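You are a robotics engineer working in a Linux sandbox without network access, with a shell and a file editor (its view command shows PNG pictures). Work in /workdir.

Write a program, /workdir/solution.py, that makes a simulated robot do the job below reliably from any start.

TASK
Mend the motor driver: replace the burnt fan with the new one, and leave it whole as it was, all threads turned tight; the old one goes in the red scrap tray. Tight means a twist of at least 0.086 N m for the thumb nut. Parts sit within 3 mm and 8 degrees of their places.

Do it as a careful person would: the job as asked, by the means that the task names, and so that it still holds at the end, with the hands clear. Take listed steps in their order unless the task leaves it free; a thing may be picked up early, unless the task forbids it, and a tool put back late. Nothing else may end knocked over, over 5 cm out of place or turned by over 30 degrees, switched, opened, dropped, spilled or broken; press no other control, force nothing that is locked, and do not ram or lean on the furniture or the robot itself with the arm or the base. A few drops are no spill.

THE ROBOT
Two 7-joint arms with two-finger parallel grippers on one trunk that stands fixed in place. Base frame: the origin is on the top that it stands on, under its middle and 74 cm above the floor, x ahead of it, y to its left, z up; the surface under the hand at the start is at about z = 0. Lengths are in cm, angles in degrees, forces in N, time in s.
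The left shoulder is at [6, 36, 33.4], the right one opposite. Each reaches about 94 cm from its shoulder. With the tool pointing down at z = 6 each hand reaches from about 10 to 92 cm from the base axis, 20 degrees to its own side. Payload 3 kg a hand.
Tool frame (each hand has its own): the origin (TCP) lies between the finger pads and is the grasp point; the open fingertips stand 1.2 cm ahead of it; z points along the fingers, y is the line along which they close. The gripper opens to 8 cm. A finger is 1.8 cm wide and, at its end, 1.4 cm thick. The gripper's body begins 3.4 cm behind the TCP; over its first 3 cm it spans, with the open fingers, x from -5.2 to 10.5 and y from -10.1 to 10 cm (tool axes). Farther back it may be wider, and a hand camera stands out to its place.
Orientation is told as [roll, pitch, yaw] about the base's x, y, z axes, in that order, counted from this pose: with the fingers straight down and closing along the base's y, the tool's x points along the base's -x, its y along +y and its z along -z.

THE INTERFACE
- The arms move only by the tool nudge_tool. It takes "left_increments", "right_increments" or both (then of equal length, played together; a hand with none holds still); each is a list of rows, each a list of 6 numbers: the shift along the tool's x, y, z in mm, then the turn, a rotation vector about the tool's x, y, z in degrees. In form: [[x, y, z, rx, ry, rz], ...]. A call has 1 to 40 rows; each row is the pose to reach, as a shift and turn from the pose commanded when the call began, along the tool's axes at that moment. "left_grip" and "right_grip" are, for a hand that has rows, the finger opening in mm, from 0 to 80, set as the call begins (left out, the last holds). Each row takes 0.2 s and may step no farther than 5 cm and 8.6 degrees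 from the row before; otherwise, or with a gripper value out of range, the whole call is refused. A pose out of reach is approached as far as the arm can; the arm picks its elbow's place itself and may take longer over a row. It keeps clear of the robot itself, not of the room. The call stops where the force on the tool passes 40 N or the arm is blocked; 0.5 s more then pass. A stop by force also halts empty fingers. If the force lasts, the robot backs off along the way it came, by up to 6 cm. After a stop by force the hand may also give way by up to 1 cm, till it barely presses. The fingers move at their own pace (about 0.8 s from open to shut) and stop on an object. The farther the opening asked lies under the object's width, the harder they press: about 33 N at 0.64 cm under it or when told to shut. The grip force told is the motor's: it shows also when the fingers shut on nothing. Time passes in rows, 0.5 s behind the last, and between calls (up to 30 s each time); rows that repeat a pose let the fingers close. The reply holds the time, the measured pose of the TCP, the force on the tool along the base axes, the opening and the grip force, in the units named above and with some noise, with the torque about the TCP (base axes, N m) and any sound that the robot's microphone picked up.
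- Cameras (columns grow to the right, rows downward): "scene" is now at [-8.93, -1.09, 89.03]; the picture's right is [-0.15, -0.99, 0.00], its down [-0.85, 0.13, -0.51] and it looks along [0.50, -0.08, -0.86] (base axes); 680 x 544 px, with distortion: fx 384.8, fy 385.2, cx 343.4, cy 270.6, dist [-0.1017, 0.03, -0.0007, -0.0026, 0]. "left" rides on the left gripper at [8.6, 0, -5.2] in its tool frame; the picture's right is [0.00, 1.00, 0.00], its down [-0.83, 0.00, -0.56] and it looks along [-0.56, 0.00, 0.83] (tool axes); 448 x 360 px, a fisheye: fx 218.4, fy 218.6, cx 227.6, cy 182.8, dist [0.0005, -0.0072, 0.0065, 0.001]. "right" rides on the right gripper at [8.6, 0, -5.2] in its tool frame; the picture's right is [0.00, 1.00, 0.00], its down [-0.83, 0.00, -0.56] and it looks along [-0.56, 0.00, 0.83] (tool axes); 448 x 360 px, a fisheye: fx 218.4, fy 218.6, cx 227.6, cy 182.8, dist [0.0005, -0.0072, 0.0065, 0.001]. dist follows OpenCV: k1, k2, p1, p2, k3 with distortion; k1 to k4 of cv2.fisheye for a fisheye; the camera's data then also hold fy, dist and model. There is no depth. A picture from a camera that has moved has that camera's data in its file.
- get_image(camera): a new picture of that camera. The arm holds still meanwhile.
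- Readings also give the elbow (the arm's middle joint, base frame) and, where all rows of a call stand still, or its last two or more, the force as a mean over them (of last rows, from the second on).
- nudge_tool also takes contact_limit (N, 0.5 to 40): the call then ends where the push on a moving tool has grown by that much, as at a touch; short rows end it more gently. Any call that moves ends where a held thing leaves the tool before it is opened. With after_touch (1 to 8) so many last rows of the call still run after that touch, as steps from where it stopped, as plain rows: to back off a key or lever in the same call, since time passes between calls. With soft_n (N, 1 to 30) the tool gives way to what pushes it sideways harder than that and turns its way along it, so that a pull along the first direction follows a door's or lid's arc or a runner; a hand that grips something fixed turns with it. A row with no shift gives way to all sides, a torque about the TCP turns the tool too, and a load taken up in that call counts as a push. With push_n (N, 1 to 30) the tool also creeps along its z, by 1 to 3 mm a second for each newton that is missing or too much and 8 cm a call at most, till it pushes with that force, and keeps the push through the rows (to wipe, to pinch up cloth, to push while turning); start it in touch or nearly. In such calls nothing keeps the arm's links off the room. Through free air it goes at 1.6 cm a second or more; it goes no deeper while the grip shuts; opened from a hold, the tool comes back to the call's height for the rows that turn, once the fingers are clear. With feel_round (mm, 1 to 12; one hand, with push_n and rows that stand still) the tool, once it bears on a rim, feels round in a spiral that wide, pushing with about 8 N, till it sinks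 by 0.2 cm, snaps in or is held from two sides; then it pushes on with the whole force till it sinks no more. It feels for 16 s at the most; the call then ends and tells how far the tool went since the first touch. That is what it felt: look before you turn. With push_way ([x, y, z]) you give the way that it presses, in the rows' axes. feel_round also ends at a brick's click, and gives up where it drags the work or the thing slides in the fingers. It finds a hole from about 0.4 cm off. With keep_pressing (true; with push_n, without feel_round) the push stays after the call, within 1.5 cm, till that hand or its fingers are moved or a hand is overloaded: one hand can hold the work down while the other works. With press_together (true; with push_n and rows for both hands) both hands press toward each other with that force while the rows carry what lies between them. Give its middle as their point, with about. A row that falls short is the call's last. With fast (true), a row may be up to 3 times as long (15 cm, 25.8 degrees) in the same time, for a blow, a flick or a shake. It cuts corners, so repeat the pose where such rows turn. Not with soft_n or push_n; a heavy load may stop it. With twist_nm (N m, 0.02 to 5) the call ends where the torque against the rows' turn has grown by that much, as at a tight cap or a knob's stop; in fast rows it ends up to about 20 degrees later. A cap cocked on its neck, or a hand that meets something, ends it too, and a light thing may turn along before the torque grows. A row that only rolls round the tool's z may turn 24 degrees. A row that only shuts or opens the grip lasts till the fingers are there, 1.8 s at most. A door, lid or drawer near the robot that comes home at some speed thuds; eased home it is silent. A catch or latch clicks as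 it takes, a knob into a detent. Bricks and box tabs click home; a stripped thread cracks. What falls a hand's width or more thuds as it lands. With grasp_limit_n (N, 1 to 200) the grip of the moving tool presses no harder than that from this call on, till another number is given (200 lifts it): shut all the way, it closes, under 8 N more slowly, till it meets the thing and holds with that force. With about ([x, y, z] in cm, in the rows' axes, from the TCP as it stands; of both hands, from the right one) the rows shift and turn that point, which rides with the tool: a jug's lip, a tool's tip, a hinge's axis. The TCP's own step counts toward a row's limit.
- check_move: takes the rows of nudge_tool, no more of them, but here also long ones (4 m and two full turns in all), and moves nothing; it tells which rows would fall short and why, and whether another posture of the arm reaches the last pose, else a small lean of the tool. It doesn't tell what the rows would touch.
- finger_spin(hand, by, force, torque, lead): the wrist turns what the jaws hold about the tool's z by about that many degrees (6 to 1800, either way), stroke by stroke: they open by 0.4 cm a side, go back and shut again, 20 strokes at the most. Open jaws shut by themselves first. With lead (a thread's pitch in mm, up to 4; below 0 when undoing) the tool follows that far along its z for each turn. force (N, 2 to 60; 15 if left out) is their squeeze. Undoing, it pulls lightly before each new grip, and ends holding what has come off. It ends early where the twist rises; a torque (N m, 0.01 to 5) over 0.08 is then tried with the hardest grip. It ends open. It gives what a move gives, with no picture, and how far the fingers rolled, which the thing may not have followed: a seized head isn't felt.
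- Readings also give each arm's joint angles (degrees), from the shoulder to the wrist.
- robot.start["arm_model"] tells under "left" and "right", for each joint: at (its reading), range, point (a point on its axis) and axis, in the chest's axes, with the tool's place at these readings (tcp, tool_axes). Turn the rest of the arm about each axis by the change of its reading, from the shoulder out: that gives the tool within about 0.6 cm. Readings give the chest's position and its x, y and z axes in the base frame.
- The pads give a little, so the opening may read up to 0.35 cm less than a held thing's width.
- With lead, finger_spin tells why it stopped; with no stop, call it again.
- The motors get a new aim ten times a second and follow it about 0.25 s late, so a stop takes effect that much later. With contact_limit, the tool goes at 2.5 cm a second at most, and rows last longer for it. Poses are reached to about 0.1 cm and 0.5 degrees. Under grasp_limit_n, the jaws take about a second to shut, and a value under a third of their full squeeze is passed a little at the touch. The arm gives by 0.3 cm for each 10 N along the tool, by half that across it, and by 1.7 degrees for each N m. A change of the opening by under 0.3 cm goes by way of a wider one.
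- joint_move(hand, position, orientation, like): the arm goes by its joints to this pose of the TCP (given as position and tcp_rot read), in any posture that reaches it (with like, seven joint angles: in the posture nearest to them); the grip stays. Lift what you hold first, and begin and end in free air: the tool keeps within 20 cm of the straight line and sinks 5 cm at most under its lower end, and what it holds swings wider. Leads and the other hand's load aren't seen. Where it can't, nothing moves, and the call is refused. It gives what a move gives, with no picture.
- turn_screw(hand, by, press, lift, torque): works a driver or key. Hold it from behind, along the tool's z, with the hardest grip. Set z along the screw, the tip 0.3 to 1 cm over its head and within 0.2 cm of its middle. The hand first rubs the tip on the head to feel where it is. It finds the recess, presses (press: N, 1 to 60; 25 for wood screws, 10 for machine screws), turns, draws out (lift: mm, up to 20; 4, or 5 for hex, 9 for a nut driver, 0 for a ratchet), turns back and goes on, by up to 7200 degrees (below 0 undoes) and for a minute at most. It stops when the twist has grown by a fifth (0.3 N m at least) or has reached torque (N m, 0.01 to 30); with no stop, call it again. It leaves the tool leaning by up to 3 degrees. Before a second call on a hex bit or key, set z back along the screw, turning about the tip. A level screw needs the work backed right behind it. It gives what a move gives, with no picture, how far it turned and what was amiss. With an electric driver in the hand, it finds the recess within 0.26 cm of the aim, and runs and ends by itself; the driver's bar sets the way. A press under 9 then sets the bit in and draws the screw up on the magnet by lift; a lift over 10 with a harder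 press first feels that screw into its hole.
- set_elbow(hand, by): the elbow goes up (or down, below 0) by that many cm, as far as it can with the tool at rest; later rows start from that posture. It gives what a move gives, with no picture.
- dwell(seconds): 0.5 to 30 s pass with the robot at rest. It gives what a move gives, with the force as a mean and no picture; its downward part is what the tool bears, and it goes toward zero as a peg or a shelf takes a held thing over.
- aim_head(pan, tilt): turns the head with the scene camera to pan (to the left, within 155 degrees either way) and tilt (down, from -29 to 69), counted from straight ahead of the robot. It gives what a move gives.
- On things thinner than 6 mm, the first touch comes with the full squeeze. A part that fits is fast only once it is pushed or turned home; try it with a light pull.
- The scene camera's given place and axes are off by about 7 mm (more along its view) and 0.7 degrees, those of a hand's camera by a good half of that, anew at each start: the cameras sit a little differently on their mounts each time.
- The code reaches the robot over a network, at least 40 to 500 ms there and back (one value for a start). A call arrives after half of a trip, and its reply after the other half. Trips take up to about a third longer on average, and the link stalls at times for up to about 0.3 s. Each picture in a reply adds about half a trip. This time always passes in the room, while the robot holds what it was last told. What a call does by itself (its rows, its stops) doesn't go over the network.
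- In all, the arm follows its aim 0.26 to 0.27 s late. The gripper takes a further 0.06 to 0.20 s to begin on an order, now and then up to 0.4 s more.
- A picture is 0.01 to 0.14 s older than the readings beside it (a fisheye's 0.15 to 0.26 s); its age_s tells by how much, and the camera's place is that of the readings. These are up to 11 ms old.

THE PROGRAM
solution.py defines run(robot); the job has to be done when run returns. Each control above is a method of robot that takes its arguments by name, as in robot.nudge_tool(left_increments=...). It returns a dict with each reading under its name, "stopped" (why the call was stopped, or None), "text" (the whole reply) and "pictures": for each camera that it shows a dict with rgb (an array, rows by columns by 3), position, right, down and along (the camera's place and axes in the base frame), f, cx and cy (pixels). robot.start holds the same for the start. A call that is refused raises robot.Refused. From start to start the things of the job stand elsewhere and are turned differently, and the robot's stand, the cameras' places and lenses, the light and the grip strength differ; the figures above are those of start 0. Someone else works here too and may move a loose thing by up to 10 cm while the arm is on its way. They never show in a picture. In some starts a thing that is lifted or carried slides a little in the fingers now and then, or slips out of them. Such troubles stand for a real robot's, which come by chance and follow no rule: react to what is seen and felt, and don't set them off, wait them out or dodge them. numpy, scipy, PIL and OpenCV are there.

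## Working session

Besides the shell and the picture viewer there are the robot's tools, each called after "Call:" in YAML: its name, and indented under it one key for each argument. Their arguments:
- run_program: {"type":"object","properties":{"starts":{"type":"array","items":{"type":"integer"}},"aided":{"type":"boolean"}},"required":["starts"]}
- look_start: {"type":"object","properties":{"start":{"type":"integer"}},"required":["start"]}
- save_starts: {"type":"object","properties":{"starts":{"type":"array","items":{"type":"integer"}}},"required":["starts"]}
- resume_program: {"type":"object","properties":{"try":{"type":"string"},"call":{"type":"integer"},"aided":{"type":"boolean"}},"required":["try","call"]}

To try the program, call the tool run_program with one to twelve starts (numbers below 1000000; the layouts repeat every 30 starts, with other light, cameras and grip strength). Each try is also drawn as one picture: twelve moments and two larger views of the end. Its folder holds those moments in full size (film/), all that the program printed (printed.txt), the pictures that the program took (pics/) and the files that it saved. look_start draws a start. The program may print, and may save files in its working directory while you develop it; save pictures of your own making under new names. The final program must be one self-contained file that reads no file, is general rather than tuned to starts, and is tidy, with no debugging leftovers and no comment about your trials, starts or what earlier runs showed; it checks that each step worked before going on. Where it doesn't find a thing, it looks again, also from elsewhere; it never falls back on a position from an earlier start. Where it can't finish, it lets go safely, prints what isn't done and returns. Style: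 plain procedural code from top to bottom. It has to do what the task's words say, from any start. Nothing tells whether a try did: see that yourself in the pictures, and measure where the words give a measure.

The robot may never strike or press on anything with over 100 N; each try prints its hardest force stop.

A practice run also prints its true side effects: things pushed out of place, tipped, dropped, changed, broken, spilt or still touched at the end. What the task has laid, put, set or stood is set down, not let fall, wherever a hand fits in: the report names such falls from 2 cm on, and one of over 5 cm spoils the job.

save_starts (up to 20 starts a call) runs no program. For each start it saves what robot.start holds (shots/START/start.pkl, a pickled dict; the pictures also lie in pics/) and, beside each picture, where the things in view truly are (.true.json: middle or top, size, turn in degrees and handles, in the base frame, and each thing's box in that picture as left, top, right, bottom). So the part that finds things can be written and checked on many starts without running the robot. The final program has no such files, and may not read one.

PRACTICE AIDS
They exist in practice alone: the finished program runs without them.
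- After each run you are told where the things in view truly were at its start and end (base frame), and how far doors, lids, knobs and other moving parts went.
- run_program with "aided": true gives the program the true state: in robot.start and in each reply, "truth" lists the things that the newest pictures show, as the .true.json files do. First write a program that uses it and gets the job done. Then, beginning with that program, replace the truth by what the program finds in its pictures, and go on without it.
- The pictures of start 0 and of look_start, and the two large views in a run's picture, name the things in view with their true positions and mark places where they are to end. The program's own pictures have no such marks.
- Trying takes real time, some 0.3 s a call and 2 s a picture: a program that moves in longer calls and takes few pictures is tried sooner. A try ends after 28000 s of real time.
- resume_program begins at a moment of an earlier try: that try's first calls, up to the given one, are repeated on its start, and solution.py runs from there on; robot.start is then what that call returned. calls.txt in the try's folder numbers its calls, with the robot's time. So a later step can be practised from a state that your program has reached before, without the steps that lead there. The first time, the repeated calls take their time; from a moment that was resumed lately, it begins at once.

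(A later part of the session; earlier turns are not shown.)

```bash
cd /workdir && ls && cat build.sh && cat src/1_head.py src/2_vision.py
```

```text
__pycache__
build.sh
dev
pics
runs
shots
solution.py
src
start0
#!/bin/sh
cd /workdir
cat src/[0-9]_*.py > solution.py
[ "$1" = final ] || cat dev/log.py >> solution.py
[ -n "$2" ] && cat "$2" >> solution.py
python3 -m py_compile solution.py && python3 -m pyflakes solution.py 2>/dev/null; wc -l solution.py
"""Replace the burnt fan of the motor driver and leave the driver whole.

Lengths are in cm and angles in degrees. Poses are 4 x 4 matrices in the base frame.
A part's pose lies in the middle of its underside; a fan's plug points along its -x.
The driver's pose lies on the table, under the middle of its fan stack.
A hand's pose lies in the TCP, with z up along the wrist and the camera on its -x side.
"""
import itertools

import cv2
import numpy as np
from numpy.linalg import inv, norm
from scipy.optimize import least_squares
from scipy.spatial.transform import Rotation


class Setback(Exception):
    """A step did not work out and has to be begun again."""


# ---------------------------------------------------------------- geometry

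def frame(x=0.0, y=0.0, z=0.0, yaw=0.0, pitch=0.0, roll=0.0):
    pose = np.eye(4)
    pose[:3, :3] = Rotation.from_euler("ZYX", [yaw, pitch, roll], degrees=True).as_matrix()
    pose[:3, 3] = x, y, z
    return pose


def apply(pose, points):
    return np.asarray(points, float) @ pose[:3, :3].T + pose[:3, 3]


def raised(pose, by):
    return frame(z=by) @ pose


def at_height(pose, z):
    return raised(pose, z - pose[2, 3])


def unshifted(pose):
    return frame(*-pose[:3, 3]) @ pose


def wrapped(angle):
    return (angle + 180) % 360 - 180


def yaw_of(pose):
    return np.degrees(np.arctan2(-pose[0, 1], pose[1, 1]))


def tilt_of(pose):
    return np.degrees(np.arccos(np.clip(pose[2, 2], -1, 1)))


def apart(a, b):
    """Level distance between two poses."""
    return norm(a[:2, 3] - b[:2, 3])


def turn_between(a, b):
    return np.degrees(Rotation.from_matrix(a[:3, :3].T @ b[:3, :3]).magnitude())


def lattice(*axes):
    return np.stack(np.meshgrid(*axes, indexing="ij"), -1).reshape(-1, len(axes)).astype(float)


def steps(half, step):
    count = int(round(half / step))
    return np.arange(-count, count + 1) * step


# ---------------------------------------------------------------- the things of the job

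STUDS = {"near nut": (-2, 2), "far nut": (2, -2)}
FANS = ("burnt fan", "new fan")
SEAT = {"burnt fan": 5.0, "new fan": 5.0, "filter": 7.0, "guard": 7.9, "near nut": 8.8, "far nut": 8.8}
HEIGHT = {"burnt fan": 2.0, "new fan": 2.0, "filter": 0.9, "guard": 0.9, "near nut": 1.4, "far nut": 1.4}
WIDTH = {name: 2.0 if name in STUDS else 5.0 for name in SEAT}
TRAYS = {"scrap tray": (6.25, 7.0, 3.0), "spares tray": (6.25, 6.25, 1.4)}   # half sizes and height
TRAY_FLOOR = 0.4
LID = 3.55
STUD_TIP = 9.6
TIGHT = 0.12      # twist in N m to which the nuts are turned

readings = {}     # the robot's latest readings
places = {}       # pose of each thing that stands or lies free
mounted = []      # parts that sit on the driver
held = {}         # name, hand and pose in the hand of the part that is being carried
cameras = {}      # each hand camera's pose in its hand, and the correction of the scene camera's pose
calibrated = {}   # for each calibrated hand camera, its view of the lettering on the driver's lid


def seat(name):
    return places["driver"] @ frame(*STUDS.get(name, (0, 0)), SEAT[name])


# ---------------------------------------------------------------- what they look like
# A shape is a list of edge points: place (3), outward normal (3), the colour weights by which the
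# inside exceeds the outside (3), and the depth and inset of the wall below the edge (2).

LIGHT = np.array([1, 1, 1]) / 3
YELLOW = np.array([0.5, 0.5, -1])
BLUE = np.array([-1, 0, 1])
RED = np.array([1, -1, 0])


def edge_points(xy, normals, z, colour, wall=(0, 0)):
    n = len(xy)
    return np.c_[xy, np.zeros(n) + z, normals, np.zeros(n), np.tile(np.r_[colour, wall], (n, 1))]


def circle(x, y, z, radius, count, colour, wall=(0, 0)):
    angle = (np.arange(count) + 0.5) * 2 * np.pi / count
    out = np.c_[np.cos(angle), np.sin(angle)]
    return edge_points(out * radius + [x, y], out, z, colour, wall)


def rectangle(x, y, z, half_x, half_y, count, colour, wall=(0, 0)):
    along, one = np.linspace(-0.85, 0.85, count), np.ones(count)
    xy = np.r_[np.c_[one, along], np.c_[-one, along], np.c_[along, one], np.c_[along, -one]]
    normals = np.repeat([[1, 0], [-1, 0], [0, 1], [0, -1]], count, 0)
    return edge_points(xy * [half_x, half_y] + [x, y], normals, z, colour, wall)


def corner_holes(z, colour):
    return np.vstack([circle(x, y, z, 0.23, 12, colour) for x, y in lattice([-2, 2], [-2, 2])])


def fan_shape(label):
    return np.r_[rectangle(0, 0, 2, 2.5, 2.5, 12, -LIGHT / 0.35, (2, 0)), circle(0, 0, 2, 1.03, 36, label)]


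def fan_face():
    """The opening, the holes and the four struts of a fan."""
    along = np.array([-1.9, -1.7, -1.5, 1.5, 1.7, 1.9])
    struts = [edge_points(np.c_[along, 0 * along + 0.11 * side], np.tile([0, side], (6, 1)), 2, LIGHT / 0.15)
              for side in (-1, 1)]
    crossed = [strut[:, [1, 0, 2, 4, 3, 5, 6, 7, 8, 9, 10]] for strut in struts]
    return np.vstack([circle(0, 0, 2, 2.3, 28, -LIGHT / 0.15), corner_holes(2, -LIGHT / 0.15)] + struts + crossed)


def driver_shape():
    box = rectangle(-0.82, 2.515, 3.45, 4.96, 7.44, 24, BLUE / 0.2, (3.4, 0))
    box[box[:, 3] < 0, 9] = 2.0
    return box


def leaflet_shape():
    """The foot, the sides and the dark panel of the leaflet, whose pose lies in the middle of its foot."""
    across, up = np.linspace(-20, 20, 21), np.linspace(0.4, 9.5, 12)
    foot = edge_points(np.c_[0 * across + 0.1, across], np.tile([-1, 0], (21, 1)), 0, LIGHT / 0.25)
    sides = [edge_points(np.c_[up, 0 * up + 21 * side], np.tile([0, side], (12, 1)), 0, LIGHT / 0.25)
             for side in (-1, 1)]
    shape = np.vstack([foot, rectangle(3.4, -12.2, 0, 2.2, 6.9, 6, -LIGHT / 0.6)] + sides)
    shape[:, 2] = shape[:, 0] * 26.5 / 13.6
    return shape


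SHAPES = {
    "driver": driver_shape(),
    "leaflet": leaflet_shape(),
    "scrap tray": rectangle(0, 0, 2.9, 6.25, 7, 14, RED / 0.3, (2.75, 0.45)),
    "spares tray": rectangle(0, 0, 1.3, 6.22, 6.22, 14, BLUE / 0.35, (1.25, 0.5)),
    "new fan": fan_shape(LIGHT / 0.6),
    "burnt fan": fan_shape(-BLUE / 0.25),
    "filter": np.r_[circle(0, 0, 0.9, 2.13, 56, BLUE / 0.6 - LIGHT / 0.8),
                    rectangle(0, 0, 0.9, 2.49, 2.49, 10, LIGHT / 0.3)],
    "guard": rectangle(0, 0, 0.9, 2.495, 2.495, 14, YELLOW / 0.5, (0.86, 0)),
    **dict.fromkeys(STUDS, circle(0, 0, 1.4, 0.99, 40, YELLOW / 0.35, (0.9, 0))),
}
DETAILS = {   # what only a hand's camera resolves
    "filter": corner_holes(0.9, -LIGHT / 0.35),
    "guard": np.r_[corner_holes(0.9, -LIGHT / 0.3), circle(0, 0, 0.9, 2.235, 36, -LIGHT / 0.25)],
    **dict.fromkeys(FANS, fan_face()),
    **dict.fromkeys(STUDS, circle(0, 0, 1.4, 0.207, 12, -LIGHT / 0.2)),
}


def shape_in(pic, name):
    close = pic["model"] == "fisheye" and name in DETAILS
    return np.r_[SHAPES[name], DETAILS[name]] if close else SHAPES[name]


def stack_shape():
    """Guard and nuts as they sit on the whole driver."""
    guard = np.r_[SHAPES["guard"], DETAILS["guard"]]
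    guard = guard[guard[:, 0] * guard[:, 1] > 0]
    guard[:, 2] += SEAT["guard"]
    return np.vstack([guard] + [circle(x, y, 10.2, 0.207, 16, -LIGHT / 0.25) for x, y in STUDS.values()])


# ---------------------------------------------------------------- finding shapes in pictures

def given_place(pic):
    place = np.eye(4)
    place[:3, :3] = Rotation.from_matrix(np.c_[pic["right"], pic["down"], pic["along"]]).as_matrix()
    place[:3, 3] = pic["position"]
    return place


def prepared(pic, place):
    """The picture with the camera's pose, and with its colours relative to the table's grey."""
    rgb = pic["rgb"].astype(np.float32)
    high, low = rgb.max(2), rgb.min(2)
    image = rgb / np.median(rgb[(high > 45) & (low > 0.65 * high)], axis=0)
    if pic["model"] == "fisheye":
        rows, columns = np.indices(high.shape)
        image[np.hypot(columns - pic["cx"], rows - pic["cy"]) > 0.48 * high.shape[1]] = np.nan
    return dict(pic, image=image, place=place)


def pixels(pic, points):
    """Pixel positions of points that are given in the camera's frame."""
    x, y, z = np.moveaxis(points, -1, 0)
    k = pic["dist"]
    if pic["model"] == "fisheye":
        r = np.hypot(x, y) + 1e-9
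        a = np.arctan2(r, z)
        s = a * (1 + a**2 * (k[0] + a**2 * (k[1] + a**2 * (k[2] + a**2 * k[3])))) / r
        u, v = x * s, y * s
    else:
        a, b = x / np.maximum(z, 1.0), y / np.maximum(z, 1.0)
        r = a * a + b * b
        s = 1 + r * (k[0] + r * (k[1] + r * k[4]))
        u = a * s + 2 * k[2] * a * b + k[3] * (r + 2 * a * a)
        v = b * s + 2 * k[3] * a * b + k[2] * (r + 2 * b * b)
    return np.stack([pic["f"] * u + pic["cx"], pic["fy"] * v + pic["cy"]], -1)


def colours_at(pic, uv):
    return cv2.remap(pic["image"], uv.astype(np.float32), None, cv2.INTER_LINEAR, borderValue=(np.nan,) * 3)


def colours(pic, points, pose=np.eye(4)):
    """Colours at a two-dimensional array of points that are given in the frame of pose."""
    return colours_at(pic, pixels(pic, apply(inv(pic["place"]) @ pose, points)))


def outline(shape, eye):
    """The shape's points as they are seen from eye, which is given in the shape's frame."""
    normal, depth, inset, up = shape[:, 3:6], shape[:, 9:10], shape[:, 10:], np.array([0, 0, 1])
    wall_shows = ((eye[..., None, :] - shape[:, :3]) * (normal * depth - up * inset)).sum(-1, keepdims=True) > 0
    return shape[:, :3] - wall_shows * (up * depth + normal * inset)


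def scores(pic, shape, poses, gap):
    """How well the shape's edges show at each pose, up to 1."""
    turns, spots = poses[:, :3, :3], poses[:, None, :3, 3]
    points = outline(shape, ((pic["place"][:3, 3] - spots) @ turns)[:, 0])
    inner, outer = (colours(pic, (points + side * shape[:, 3:6]) @ turns.transpose(0, 2, 1) + spots)
                    for side in (-gap, gap))
    return np.nan_to_num(((inner - outer) * shape[:, 6:9]).sum(2)).clip(-0.5, 1).mean(1)


def pixel_size(pic, point):
    return norm(point - pic["place"][:3, 3]) / pic["f"]


def score(pic, shape, pose):
    return scores(pic, shape, pose[None], 1.6 * pixel_size(pic, pose[:3, 3]))[0]


def best_pose(pic, shape, spots, turns, gap):
    """The best of all poses that join one of the spots with one of the turns."""
    sparse = shape[np.linspace(0, len(shape) - 1, 23).astype(int)]
    kept = []
    for turn, start in itertools.product(turns, range(0, len(spots), 8000)):
        poses = np.tile(turn, (len(spots[start:start + 8000]), 1, 1))
        poses[:, :3, 3] += spots[start:start + 8000]
        kept.append(poses[np.argsort(-scores(pic, sparse, poses, gap))[:40]])
    kept = np.concatenate(kept)
    return kept[scores(pic, shape, kept, gap).argmax()]


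def edges_near(pic, shape, seen, reach):
    """Edges within reach pixels of the shape's points; seen is the shape's pose in the camera's frame."""
    points = outline(shape, inv(seen)[:3, 3])
    uv = pixels(pic, apply(seen, points))
    along = pixels(pic, apply(seen, points + 0.01 * np.cross([0, 0, 1], shape[:, 3:6]))) - uv
    out = np.c_[-along[:, 1], along[:, 0]] / norm(along, axis=1)[:, None]
    out *= np.sign(((pixels(pic, apply(seen, points + 0.01 * shape[:, 3:6])) - uv) * out).sum(1))[:, None]
    offsets = steps(reach + 1, 0.5)
    profile = (colours_at(pic, uv[:, None] + out[:, None] * offsets[:, None]) * shape[:, None, 6:9]).sum(2)
    fall = np.nan_to_num(profile[:, :-3] - profile[:, 3:])
    peak = (fall * (1 - 0.3 * np.abs(offsets[:-3] + 0.75) / reach)).argmax(1).clip(1, fall.shape[1] - 2)
    before, top, after = (fall[np.arange(len(shape)), peak + i] for i in (-1, 0, 1))
    bend = np.minimum(before - 2 * top + after, -1e-6)
    good = (top > 0.2) & (np.abs(before - after) < -2 * bend)
    uv = uv + out * (offsets[peak] + 0.75 + 0.25 * (before - after) / bend)[:, None]
    return points[good], uv[good], out[good], np.minimum(top[good] / 0.7, 1)


def solved(pics, edges, seen_at, x, spread, tolerance):
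    """Robust least squares for the parameters x, which are expected to lie within spread of zero."""
    def misses(x):
        return np.concatenate([((uv - pixels(pic, apply(seen_at(x, pic), points))) * out).sum(1)
                               for pic, (points, uv, out, _) in zip(pics, edges)])

    strength = np.concatenate([found[3] for found in edges])
    prior = np.diag(1 / np.maximum(spread, 1e-4) ** 2)
    for _ in range(4):
        miss = misses(x)
        slope = np.array([(misses(x + change) - miss) / 1e-3 for change in 1e-3 * np.eye(len(x))])
        weighted = slope * strength**2 / (1 + (miss / tolerance) ** 2)
        x = x - np.linalg.solve(weighted @ slope.T + prior, weighted @ miss + prior @ x)
    return x


FLAT = (1, 1, 0, 10, 0, 0)


def fitted(pic, shape, pose, spread=FLAT, reaches=(5, 3, 2, 1.5)):
    """Refine a pose by the shape's edges; spread is the freedom in x, y, z, yaw, pitch and roll."""
    def seen_at(x, pic):
        return inv(pic["place"]) @ pose @ frame(*x)

    x = np.zeros(6)
    for reach in reaches:
        x = solved([pic], [edges_near(pic, shape, seen_at(x, pic), reach)], seen_at, x, spread, reach / 3.5)
    return pose @ frame(*x)


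def found(pic, shape, spots, yaws, step):
    """Search for an upright shape; gives its pose and its score."""
    size = pixel_size(pic, spots.mean(0))
    pose = best_pose(pic, shape, spots, [frame(yaw=yaw) for yaw in yaws], max(step, 1.6 * size))
    pose = fitted(pic, shape, pose, reaches=(float(np.clip(round(1.5 * step / size), 2, 6)), 2, 1.5))
    return pose, score(pic, shape, pose)


def around(pose, half, step):
    return lattice(steps(half, step), steps(half, step), [0]) + pose[:3, 3]


def with_plug(pic, pose):
    """The fan's pose, turned in quarter turns so that its plug points along -x."""
    plug = lattice([-3.15, -2.95], [-0.4, 0, 0.4], [1.6])
    patches = np.array([plug, plug + [0, 1.7, 0], plug - [0, 1.7, 0]])
    options = [pose @ frame(yaw=yaw) for yaw in (0, 90, 180, 270)]
    lights = np.nan_to_num([(colours(pic, patches, option) @ LIGHT).mean(1) for option in options])
    return options[np.argmax(lights[:, 0] - lights[:, 1:].mean(1))]


def lid_print(pic, driver):
    """The lettering on the driver's lid, seen from straight above at 20 pixels per cm."""
    xs, ys = np.arange(-5.5, 3.9, 0.05), np.arange(3.3, 9.75, 0.05)
    red = np.nan_to_num(colours(pic, lattice(xs, ys, [LID]).reshape(len(xs), len(ys), 3), driver)[..., 0])
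    return red - cv2.GaussianBlur(red, (0, 0), 10)


def aligned_by_lid(pic, driver):
    """Refine the driver's pose by laying its lettering on the reference view; None if they don't match."""
    try:
        likeness, warp = cv2.findTransformECC(calibrated["left"], lid_print(pic, driver),
                                              np.eye(2, 3, dtype=np.float32), cv2.MOTION_EUCLIDEAN)
    except cv2.error:
        return None
    if likeness < 0.75:
        return None
    shift = frame(0.05 * warp[1, 2], 0.05 * warp[0, 2], 0, np.degrees(np.arctan2(warp[0, 1], warp[0, 0])))
    return driver @ frame(-5.5, 3.3) @ shift @ frame(5.5, -3.3)
```

```bash
cd /workdir && cat src/3_room.py src/4_look.py
```

```text
# ---------------------------------------------------------------- room for the hands

def block(pose, low, high, rounding=0.0):
    low, high = np.array(low, float), np.array(high, float)
    return inv(pose @ frame(*(low + high) / 2)), (high - low) / 2, rounding


def blocks_of(name, pose):
    if name == "driver":
        return [block(pose, (-6.4, -5, 0), (4.2, 10, LID)), block(pose, (-3.5, -2.5, 0), (2.5, 2.5, 5))]
    if name == "leaflet":
        return [block(pose @ frame(pitch=27.2), (0, -21, 0), (0.5, 21, 29.8), 0.5),
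                block(pose, (11, -21, 0), (19.5, 21, 22), 0.5)]
    if name in TRAYS:
        x, y, z = TRAYS[name]
        return ([block(pose, (side * x - 0.25 * (1 + side), -y, 0), (side * x + 0.25 * (1 - side), y, z))
                 for side in (-1, 1)] +
                [block(pose, (-x, side * y - 0.25 * (1 + side), 0), (x, side * y + 0.25 * (1 - side), z))
                 for side in (-1, 1)])
    if name in STUDS:
        return [block(pose, (-0.3, -0.3, 0.7), (0.3, 0.3, 0.7), 0.7)]
    body = [block(pose, (-2.5, -2.5, 0), (2.5, 2.5, HEIGHT[name]))]
    return body + [block(pose, (-3.3, -0.8, 0), (-2.5, 0.8, 1.6))] * (name in FANS)


def obstacles(*left_out):
    """Blocks round the robot's pole and shoulders, the things on the table and the stack."""
    blocks = [block(frame(), (-5, -5, 0), (8, 5, 90))]
    for arm in readings["arm_model"].values():
        blocks.append(block(frame(*arm["point"][0]), (0, 0, 0), (0, 0, 34), 9.8))
    for name, pose in places.items():
        if name not in left_out:
            blocks += blocks_of(name, pose)
    if "driver" in places and "stack" not in left_out:
        blocks.append(block(places["driver"], (-2.5, -2.5, 0), (2.5, 2.5, 10.2 if mounted else STUD_TIP)))
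    return blocks


def distances(points, blocks):
    """Each point's distance from the nearest block; negative inside one."""
    nearest = np.full(points.shape[:-1], np.inf)
    for into, half, rounding in blocks:
        beyond = np.abs(apply(into, points)) - half
        nearest = np.minimum(nearest, norm(beyond.clip(0), axis=-1) + beyond.max(-1).clip(None, 0) - rounding)
    return nearest


def hand_points(opening):
    x, side, out, z = lattice([-0.9, 0, 0.9], [-1, 1], [0, 0.33, 0.66, 1], [-1.2, -0.6, 0, 0.8, 1.7, 2.6]).T
    fingers = np.c_[x, side * (opening / 2 + out * (1.4 + 0.24 * (z + 1.2))), z]
    body = lattice(steps(3.2, 1.6), steps(10.1, 1.2625), [3.4, 6.5, 10])
    camera = lattice([-10.5, -8.5, -6.5, -4.5, 5.2], [-2.2, 0, 2.2], [3.4, 6.5, 10])
    wrist = np.vstack([circle(0, 0, z, 5.3, 10, LIGHT)[:, :3] for z in (12, 16, 20, 24, 28)])
    return np.vstack([fingers, body, camera, wrist])


def part_points(name):
    if name in STUDS:
        return np.r_[circle(0, 0, 0, 0.5, 8, LIGHT), circle(0, 0, 0.5, 1, 8, LIGHT), circle(0, 0, 1.4, 1, 8, LIGHT)][:, :3]
    body = lattice(steps(2.5, 0.5), steps(2.5, 0.5), [0, HEIGHT[name]])
    return np.r_[body, lattice([-3.3], [-0.8, 0.8], [0, 1.6])] if name in FANS else body


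def floor_under(points):
    """Height of what lies under each point: the table, a tray's floor or the driver's lid."""
    floor = np.zeros(points.shape[:-1])
    for name, (x, y, _) in TRAYS.items():
        if name in places:
            floor[(np.abs(apply(inv(places[name]), points))[..., :2] < [x, y]).all(-1)] = TRAY_FLOOR
    on_driver = apply(inv(places["driver"] @ frame(-0.8, 2.5)), points)
    floor[(np.abs(on_driver)[..., :2] < [5, 7.5]).all(-1)] = LID
    return floor


# ---------------------------------------------------------------- moving the arms

HOVER = 13.0
PARKED = {"left": frame(10, 78, 48, 90), "right": frame(42, -26, 54)}


def other(hand):
    return "right" if hand == "left" else "left"


def arm_at(hand, angles):
    """The hand's pose at these joint angles, and points along the middle of the forearm."""
    arm = readings["arm_model"][hand]
    turns = Rotation.from_rotvec(np.array(arm["axis"]) * (angles - np.array(arm["at"]))[:, None], degrees=True)
    turn, spot, joints = np.eye(3), np.array(readings["chest position"]), []
    for joint, point in zip(turns.as_matrix(), np.array(arm["point"])):
        joints.append(spot + turn @ point)
        turn, spot = turn @ joint, joints[-1] - turn @ joint @ point
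    pose = np.eye(4)
    pose[:3, :3], pose[:3, 3] = turn @ np.array(arm["tool_axes"]).T * [-1, 1, -1], spot + turn @ arm["tcp"]
    return pose, joints[5] + np.outer([0, 0.15, 0.3, 0.5], joints[3] - joints[5])


def clears_leaflet(forearm):
    return "leaflet" not in places or distances(forearm, blocks_of("leaflet", places["leaflet"])).min() > 9


def posture(hand, pose, like=None):
    """Joint angles that reach the pose, with the elbow upright or as in like; None where there are none."""
    arm = readings["arm_model"][hand]
    margin = 5 if like is None else 0
    low, high = np.delete(arm["range"], 2, 0).T + [[margin], [-margin]]
    if like is None:
        x, y = pose[:2, 3] - arm["point"][0][:2]
        bearing, side = np.degrees(np.arctan2(y, x)), arm["axis"][0][2]
        like = [side * bearing, 10, 0, 120, 0, 50, wrapped(side * (bearing - yaw_of(pose)) + 45) - 45]

    def miss(angles):
        error = inv(pose) @ arm_at(hand, np.insert(angles, 2, like[2]))[0]
        return np.r_[error[:3, 3], Rotation.from_matrix(error[:3, :3]).as_rotvec(degrees=True)]

    best = least_squares(miss, np.clip(np.delete(like, 2), low + 0.1, high - 0.1), bounds=(low, high),
                         max_nfev=25, xtol=1e-4, ftol=1e-3)
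    angles = np.insert(best.x, 2, like[2])
    return angles if norm(best.fun) < 0.1 and clears_leaflet(arm_at(hand, angles)[1]) else None


def noted(reply):
    readings.update(reply)
    return reply


def hand_pose(hand):
    return frame(*readings[hand + "_position"], *readings[hand + "_tcp_rot"][::-1])


def gap(hand):
    return readings[hand + "_finger_gap"]


def nudge(robot, hand, rows, **options):
    return noted(robot.nudge_tool(**{hand + "_increments": np.array(rows, float).tolist()}, **options))


def set_grip(robot, hand, opening):
    nudge(robot, hand, np.zeros((2, 6)), **{hand + "_grip": 10.0 * opening})


def rows_to(hand, goal, step):
    change = inv(hand_pose(hand)) @ goal
    shift, turn = change[:3, 3] * [-1, 1, -1], Rotation.from_matrix(change[:3, :3]).as_rotvec(degrees=True) * [-1, 1, -1]
    count = int(np.clip(np.ceil(max(norm(shift) / step, norm(turn) / 6)), 1, 40))
    return np.outer(np.arange(1, count + 1) / count, np.r_[10 * shift, turn])


def glide(robot, hand, goal, step=0.5, touch=6.0):
    """Move a short way in a straight line; tells whether the hand got there without a touch."""
    return not nudge(robot, hand, rows_to(hand, goal, step), contact_limit=touch)["stopped"]


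def rise(robot, hand, z):
    if z > hand_pose(hand)[2, 3] + 0.2:
        nudge(robot, hand, rows_to(hand, at_height(hand_pose(hand), z), 2.0))


def swing(robot, hand, goal, angles):
    """Go to goal by the joints; tells whether the robot took the order."""
    orientation = Rotation.from_matrix(goal[:3, :3]).as_euler("xyz", degrees=True)
    try:
        noted(robot.joint_move(hand=hand, position=goal[:3, 3].tolist(), orientation=orientation.tolist(),
                               like=[float(angle) for angle in angles]))
    except robot.Refused:
        return False
    if norm(hand_pose(hand)[:3, 3] - goal[:3, 3]) > 1:
        raise Setback(f"the {hand} arm was stopped on its way")
    return True


def clear_postures(hand, way):
    """The postures along a way, if hand and load keep off everything while the joints turn between them."""
    points = hand_points(gap(hand))
    if held and held["hand"] == hand:
        points = np.r_[points, apply(held["pose"], part_points(held["name"]))]
    blocks = obstacles() + [block(hand_pose(other(hand)), (-10, -9, 0), (5, 9, 32), 3)]
    postures = [np.array(readings[hand + "_joint angles"])]
    for pose in way:
        straight_up = len(postures) == 1 and len(way) > 1 and apart(pose, hand_pose(hand)) < 0.01
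        begin, end = postures[-1], posture(hand, pose, postures[-1] if straight_up else None)
        if end is None:
            return None
        count = 3 + int(np.abs(end - begin).max() / 3)
        poses, forearms = zip(*(arm_at(hand, angles) for angles in np.linspace(begin, end, count)))
        swept = np.array([apply(passed, points) for passed in poses])
        room = np.minimum(distances(swept, blocks), swept[..., 2]).min(1)
        if room.min() < min(1.5, room[0] - 0.2, room[-1] - 0.2) or room[-1] < 0:
            return None
        if not clears_leaflet(np.array(forearms[1:])):
            return None
        postures.append(end)
    return postures[1:]


def ways_to(hand, goal):
    """Straight, then higher and higher, and then with a detour over the middle of the table."""
    def lifted(pose, z):
        return [at_height(pose, z)] if pose[2, 3] < z - 1 else []

    yield [goal]
    for z in (15, 19, 25, 32, 40):
        yield lifted(hand_pose(hand), z) + lifted(goal, z) + [goal]
    for z, x, y, begin in itertools.product((15, 25, 32), (26, 36), (0, -14, 14), (True, False)):
        detour = frame(x, y, z, yaw_of(hand_pose(hand) if begin else goal))
        yield lifted(hand_pose(hand), z) + [detour] + lifted(goal, z) + [goal]


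def travel(robot, hand, goal):
    """Bring the hand to goal by the first way that is clear."""
    if posture(hand, goal) is not None:
        refusals = 0
        for way in ways_to(hand, goal):
            postures = clear_postures(hand, way)
            if postures is None:
                continue
            if all(swing(robot, hand, pose, angles) for pose, angles in zip(way, postures)):
                return
            refusals += 1
            if refusals == 6:
                break
    raise Setback(f"the {hand} hand has no clear way")


def settle(robot, hand, goal):
    """Repeat a short move until the hand stands over goal to within a third of a millimetre."""
    for attempt in range(8):
        swing(robot, hand, raised(goal, 0.15 * (attempt % 2)), readings[hand + "_joint angles"])
        if apart(hand_pose(hand), goal) < 0.03 + 0.003 * attempt:
            return


def park(robot, hand):
    if norm(hand_pose(hand)[:3, 3] - PARKED[hand][:3, 3]) > 2:
        rise(robot, hand, HOVER)
        travel(robot, hand, PARKED[hand])


# ---------------------------------------------------------------- looking for things

OVERVIEW = frame(4.6, 3, HOVER)
TABLE = (np.array([2, -50]), np.array([62, 52]))


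def picture(robot, camera):
    noted(robot.dwell(seconds=0.5))
    pic = robot.get_image(camera=camera)["pictures"][camera]
    return prepared(pic, (given_place(pic) if camera == "scene" else hand_pose(camera)) @ cameras[camera])


def table_spots(step):
    return lattice(*(np.arange(low, high, step) for low, high in zip(*TABLE)), [0])


def has_colours(pic, name, pose):
    """Whether the middle and the rim of the top face have the colours of this part."""
    top = HEIGHT[name]
    middle = circle(0, 0, top, 0.6 if name in STUDS else 0.8, 16, LIGHT)[:, :3]
    rim = np.tile(np.r_[lattice([-2.3, 2.3], [-1.45, 1.45], [top]), lattice([-1.45, 1.45], [-2.3, 2.3], [top])], (2, 1))
    middle, rim = np.median(np.nan_to_num(colours(pic, np.array([middle, rim]), pose)), axis=1)
    if name == "new fan":
        return middle[2] > 0.75 and rim @ LIGHT < 0.7 * (middle @ LIGHT)
    if name == "burnt fan":
        return middle @ YELLOW > 0.1 and middle[2] < 0.75 and rim @ YELLOW < 0.3
    if name == "filter":
        return rim[2] > 0.7 and middle[0] < 0.8 * rim[0]
    return (rim if name == "guard" else middle) @ YELLOW > 0.3


def in_sight(pic, name, spots):
    """The spots, set on what lies under them, where the part would have room and would show."""
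    spots = np.c_[spots[:, :2], floor_under(spots)]
    blocks = obstacles(name, *TRAYS)
    tops = spots + [0, 0, HEIGHT[name]]
    eye = pic["place"][:3, 3]
    rays = (eye - tops) / norm(eye - tops, axis=1)[:, None]
    middle = np.array([pic["cx"], pic["cy"]])
    good = (rays @ pic["place"][:3, 2] < -0.5) & (distances(tops, blocks) > 0.6)
    good &= (np.abs(pixels(pic, apply(inv(pic["place"]), tops)) - middle) < 0.95 * middle).all(1)
    for reach in (1.5, 3, 5, 7, 9, 12, 15, 18, 22, 26):
        good[good] = (distances(tops[good] + reach * rays[good], blocks) > 0) | (norm(eye - tops[good], axis=1) < reach)
    return spots[good]


def spotted(pic, name, spots, step):
    """The pose of a part that stands upright at one of the spots, or None."""
    spots = in_sight(pic, name, spots)
    if len(spots) == 0:
        return None
    pose, value = found(pic, shape_in(pic, name), spots, [0] if name in STUDS else range(-45, 45, 10), step)
    if value < 0.5 or not has_colours(pic, name, pose):
        return None
    if name in FANS:
        return with_plug(pic, pose)
    return like(pose, places.get(name, places["driver"]))


def like(pose, model):
    """The square part's pose, turned in quarter turns to lie most like model."""
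    return min((pose @ frame(yaw=yaw) for yaw in (0, 90, 180, 270)), key=lambda option: turn_between(option, model))


def recognised(pic, name):
    """Bring a part's place up to date from a close picture; tells whether it was seen."""
    for half, step in ((1.5, 0.15), (13, 0.25)):
        pose = spotted(pic, name, around(places[name], half, step), step)
        if pose is not None:
            places[name] = pose
            return True
    return False


def tray_seen(pic, name):
    """Bring a tray's place up to date from a close picture; tells whether it was seen."""
    pose, value = found(pic, SHAPES[name], around(places[name], 1, 0.25), yaw_of(places[name]) + steps(3, 3), 0.25)
    if value > 0.3:
        places[name] = pose
    return value > 0.3


def survey(pic, names):
    """Find the large things in a picture of the scene camera; gives those that don't show."""
    guard = rectangle(0, 0, 8.8, 2.5, 2.5, 12, YELLOW / 0.4, (0.9, 0))
    searches = {"driver": (range(-24, 25, 8), 0.6), "leaflet": (range(-40, 41, 5), 1.0),
                "scrap tray": (range(-90, 90, 10), 1.0), "spares tray": (range(-45, 45, 10), 1.0)}
    missing = []
    for name in names:
        yaws, step = searches[name]
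        shape = np.r_[SHAPES[name], guard] if name == "driver" else SHAPES[name]
        spots = table_spots(step)
        if name == "spares tray":
            spots = spots[distances(spots, obstacles(name, *SEAT)) > 4]
        pose, value = found(pic, shape, spots, yaws, step)
        if value > 0.45:
            places[name] = pose
        else:
            missing.append(name)
    return missing


def scene_pictures(robot):
    """Pictures of the scene camera from several sides, with the arms out of the way."""
    pan, tilt = readings["head pan, tilt"]
    park(robot, "right")
    park(robot, "left")
    yield picture(robot, "scene")
    for turn in (-25, 25, 0):
        noted(robot.aim_head(pan=pan + turn, tilt=tilt))
        yield picture(robot, "scene")


def survey_again(robot, names):
    for pic in scene_pictures(robot):
        names = survey(pic, names)
        if not names:
            return
    raise Setback("the " + " and the ".join(names) + " can't be found")


def lookouts(robot):
    """Pictures that cover the table: from the head, and then from the left hand."""
    yield from scene_pictures(robot)
    for x, y, yaw in ((42, 24, 0), (40, 0, 0), (32, -24, 0), (28, -22, -150), (28, 0, -180), (36, 26, -180)):
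        try:
            travel(robot, "left", frame(x, y, 30, yaw))
        except Setback:
            continue
        yield picture(robot, "left")


def search(robot, name):
    """Look all over the table for a part that is not where it was expected."""
    for pic in lookouts(robot):
        pose = spotted(pic, name, table_spots(0.35), 0.35)
        if pose is not None:
            places[name] = pose
            return
    raise Setback(f"the {name} can't be found")


def calibrate(robot, hand):
    """Look at the driver from several sides, and fit both its place and the camera's true seat."""
    side = -1 if hand == "left" else 1
    shape = stack_shape() if len(mounted) == 5 else SHAPES["driver"]
    start, pics, edges = places["driver"], [], []
    park(robot, other(hand))
    for yaw, ahead, z in ((0, 4.6, 19), (0, 0, 13), (90, 2, 13), (180, 0, 13), (180, 4.6, 14), (0, 4.6, 14)):
        try:
            travel(robot, hand, start @ frame(yaw=side * yaw) @ frame(ahead, 0, z))
        except Setback:
            continue
        pic = picture(robot, hand)
        if not pics:
            start = found(pic, SHAPES["driver"], around(start, 11, 0.3), yaw_of(start) + steps(6, 3), 0.3)[0]
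        pose, value = found(pic, shape, around(start, 1.4, 0.1), [yaw_of(start)], 0.1)
        if value > 0.4:
            pose = fitted(pic, shape, pose, (0.5, 0.5, 0.5, 2, 1, 1), (3, 2))
            pics.append(pic)
            edges.append(edges_near(pic, shape, inv(pic["place"]) @ pose, 1.5))
    if len(pics) < 3:
        raise Setback(f"the {hand} camera doesn't see the driver")

    def seen_at(x, pic):
        return inv(pic["place"] @ frame(*x[3:])) @ start @ frame(x[0], x[1], 0, x[2])

    spread = np.array([1, 1, 2, 0.4, 0.4, 0.4, 0.5, 0.5, 0.5])
    x = solved(pics, edges, seen_at, solved(pics, edges, seen_at, np.zeros(9), spread, 5), spread, 0.5)
    x = solved(pics, [edges_near(pic, shape, seen_at(x, pic), 1.5) for pic in pics], seen_at, x, spread, 0.4)
    cameras[hand] = cameras[hand] @ frame(*x[3:])
    driver = start @ frame(x[0], x[1], 0, x[2])
    travel(robot, hand, driver @ OVERVIEW)
    calibrated[hand] = lid_print(picture(robot, hand), driver)
    return driver


def measure_driver(robot):
    """Bring the driver's place up to date; gives the picture that shows its lid and its stack."""
    park(robot, "right")
    for _ in range(4):
        before = places["driver"]
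        travel(robot, "left", before @ OVERVIEW)
        pic = picture(robot, "left")
        pose = aligned_by_lid(pic, before)
        if pose is None:
            pose, value = found(pic, SHAPES["driver"], around(before, 11, 0.3), yaw_of(before) + steps(30, 3), 0.3)
            if value > 0.4:
                places["driver"] = pose
            else:
                survey_again(robot, ["driver"])
            continue
        places["driver"] = pose
        if apart(pose, before) < 0.4:
            return pic
    raise Setback("the driver's place can't be measured")


def is_seated(pic, name):
    """Whether the picture shows this part as the top of the stack, lying flat on its seat."""
    shape = shape_in(pic, name)
    pose = fitted(pic, shape, seat(name), (0.2, 0.2, 0.3, 3, 3, 3), (3, 2, 1.5))
    off = inv(seat(name)) @ pose
    return (score(pic, shape, pose) > 0.4 and has_colours(pic, name, pose)
            and norm(off[:3, 3]) < 0.28 and turn_between(off, frame()) < 4)


def is_bare(pic, name, pose):
    """Whether nothing lies on the table where the part and the fingers beside it are to come down."""
    xs, ys = steps(WIDTH[name] / 2 + 0.5, 0.25), steps(WIDTH[name] / 2 + 2, 0.25)
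    patch = colours(pic, lattice(xs, ys, [0]).reshape(len(xs), len(ys), 3), pose)
    jumps = np.abs(patch[2:, 2:] - patch[:-2, 2:]).max(2) + np.abs(patch[2:, 2:] - patch[2:, :-2]).max(2)
    return (jumps > 0.3).mean() < 0.04 and abs(np.nanmedian(patch @ BLUE)) < 0.25


def set_up(robot):
    """Find the things of the job and calibrate the left hand's camera on the driver."""
    pictures = robot.start["pictures"]
    cameras.update({hand: inv(hand_pose(hand)) @ given_place(pictures[hand]) for hand in PARKED}, scene=frame())
    first = prepared(pictures["scene"], given_place(pictures["scene"]))
    missing = survey(first, ["driver", "leaflet", "scrap tray", "spares tray"])
    for hand in PARKED:
        rise(robot, hand, 38)
    if set(missing) - {"spares tray"}:
        survey_again(robot, set(missing) - {"spares tray"})
    fan = spotted(first, "new fan", table_spots(0.4), 0.4)
    if fan is not None:
        places["new fan"] = fan
    driver = calibrate(robot, "left")
    error = frame(*(driver[:3, 3] - places["driver"][:3, 3]))
    if apart(error, frame()) < 4:
        cameras["scene"] = inv(first["place"]) @ error @ first["place"]
        places.update({name: error @ pose for name, pose in places.items()})
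    places["driver"] = driver
```

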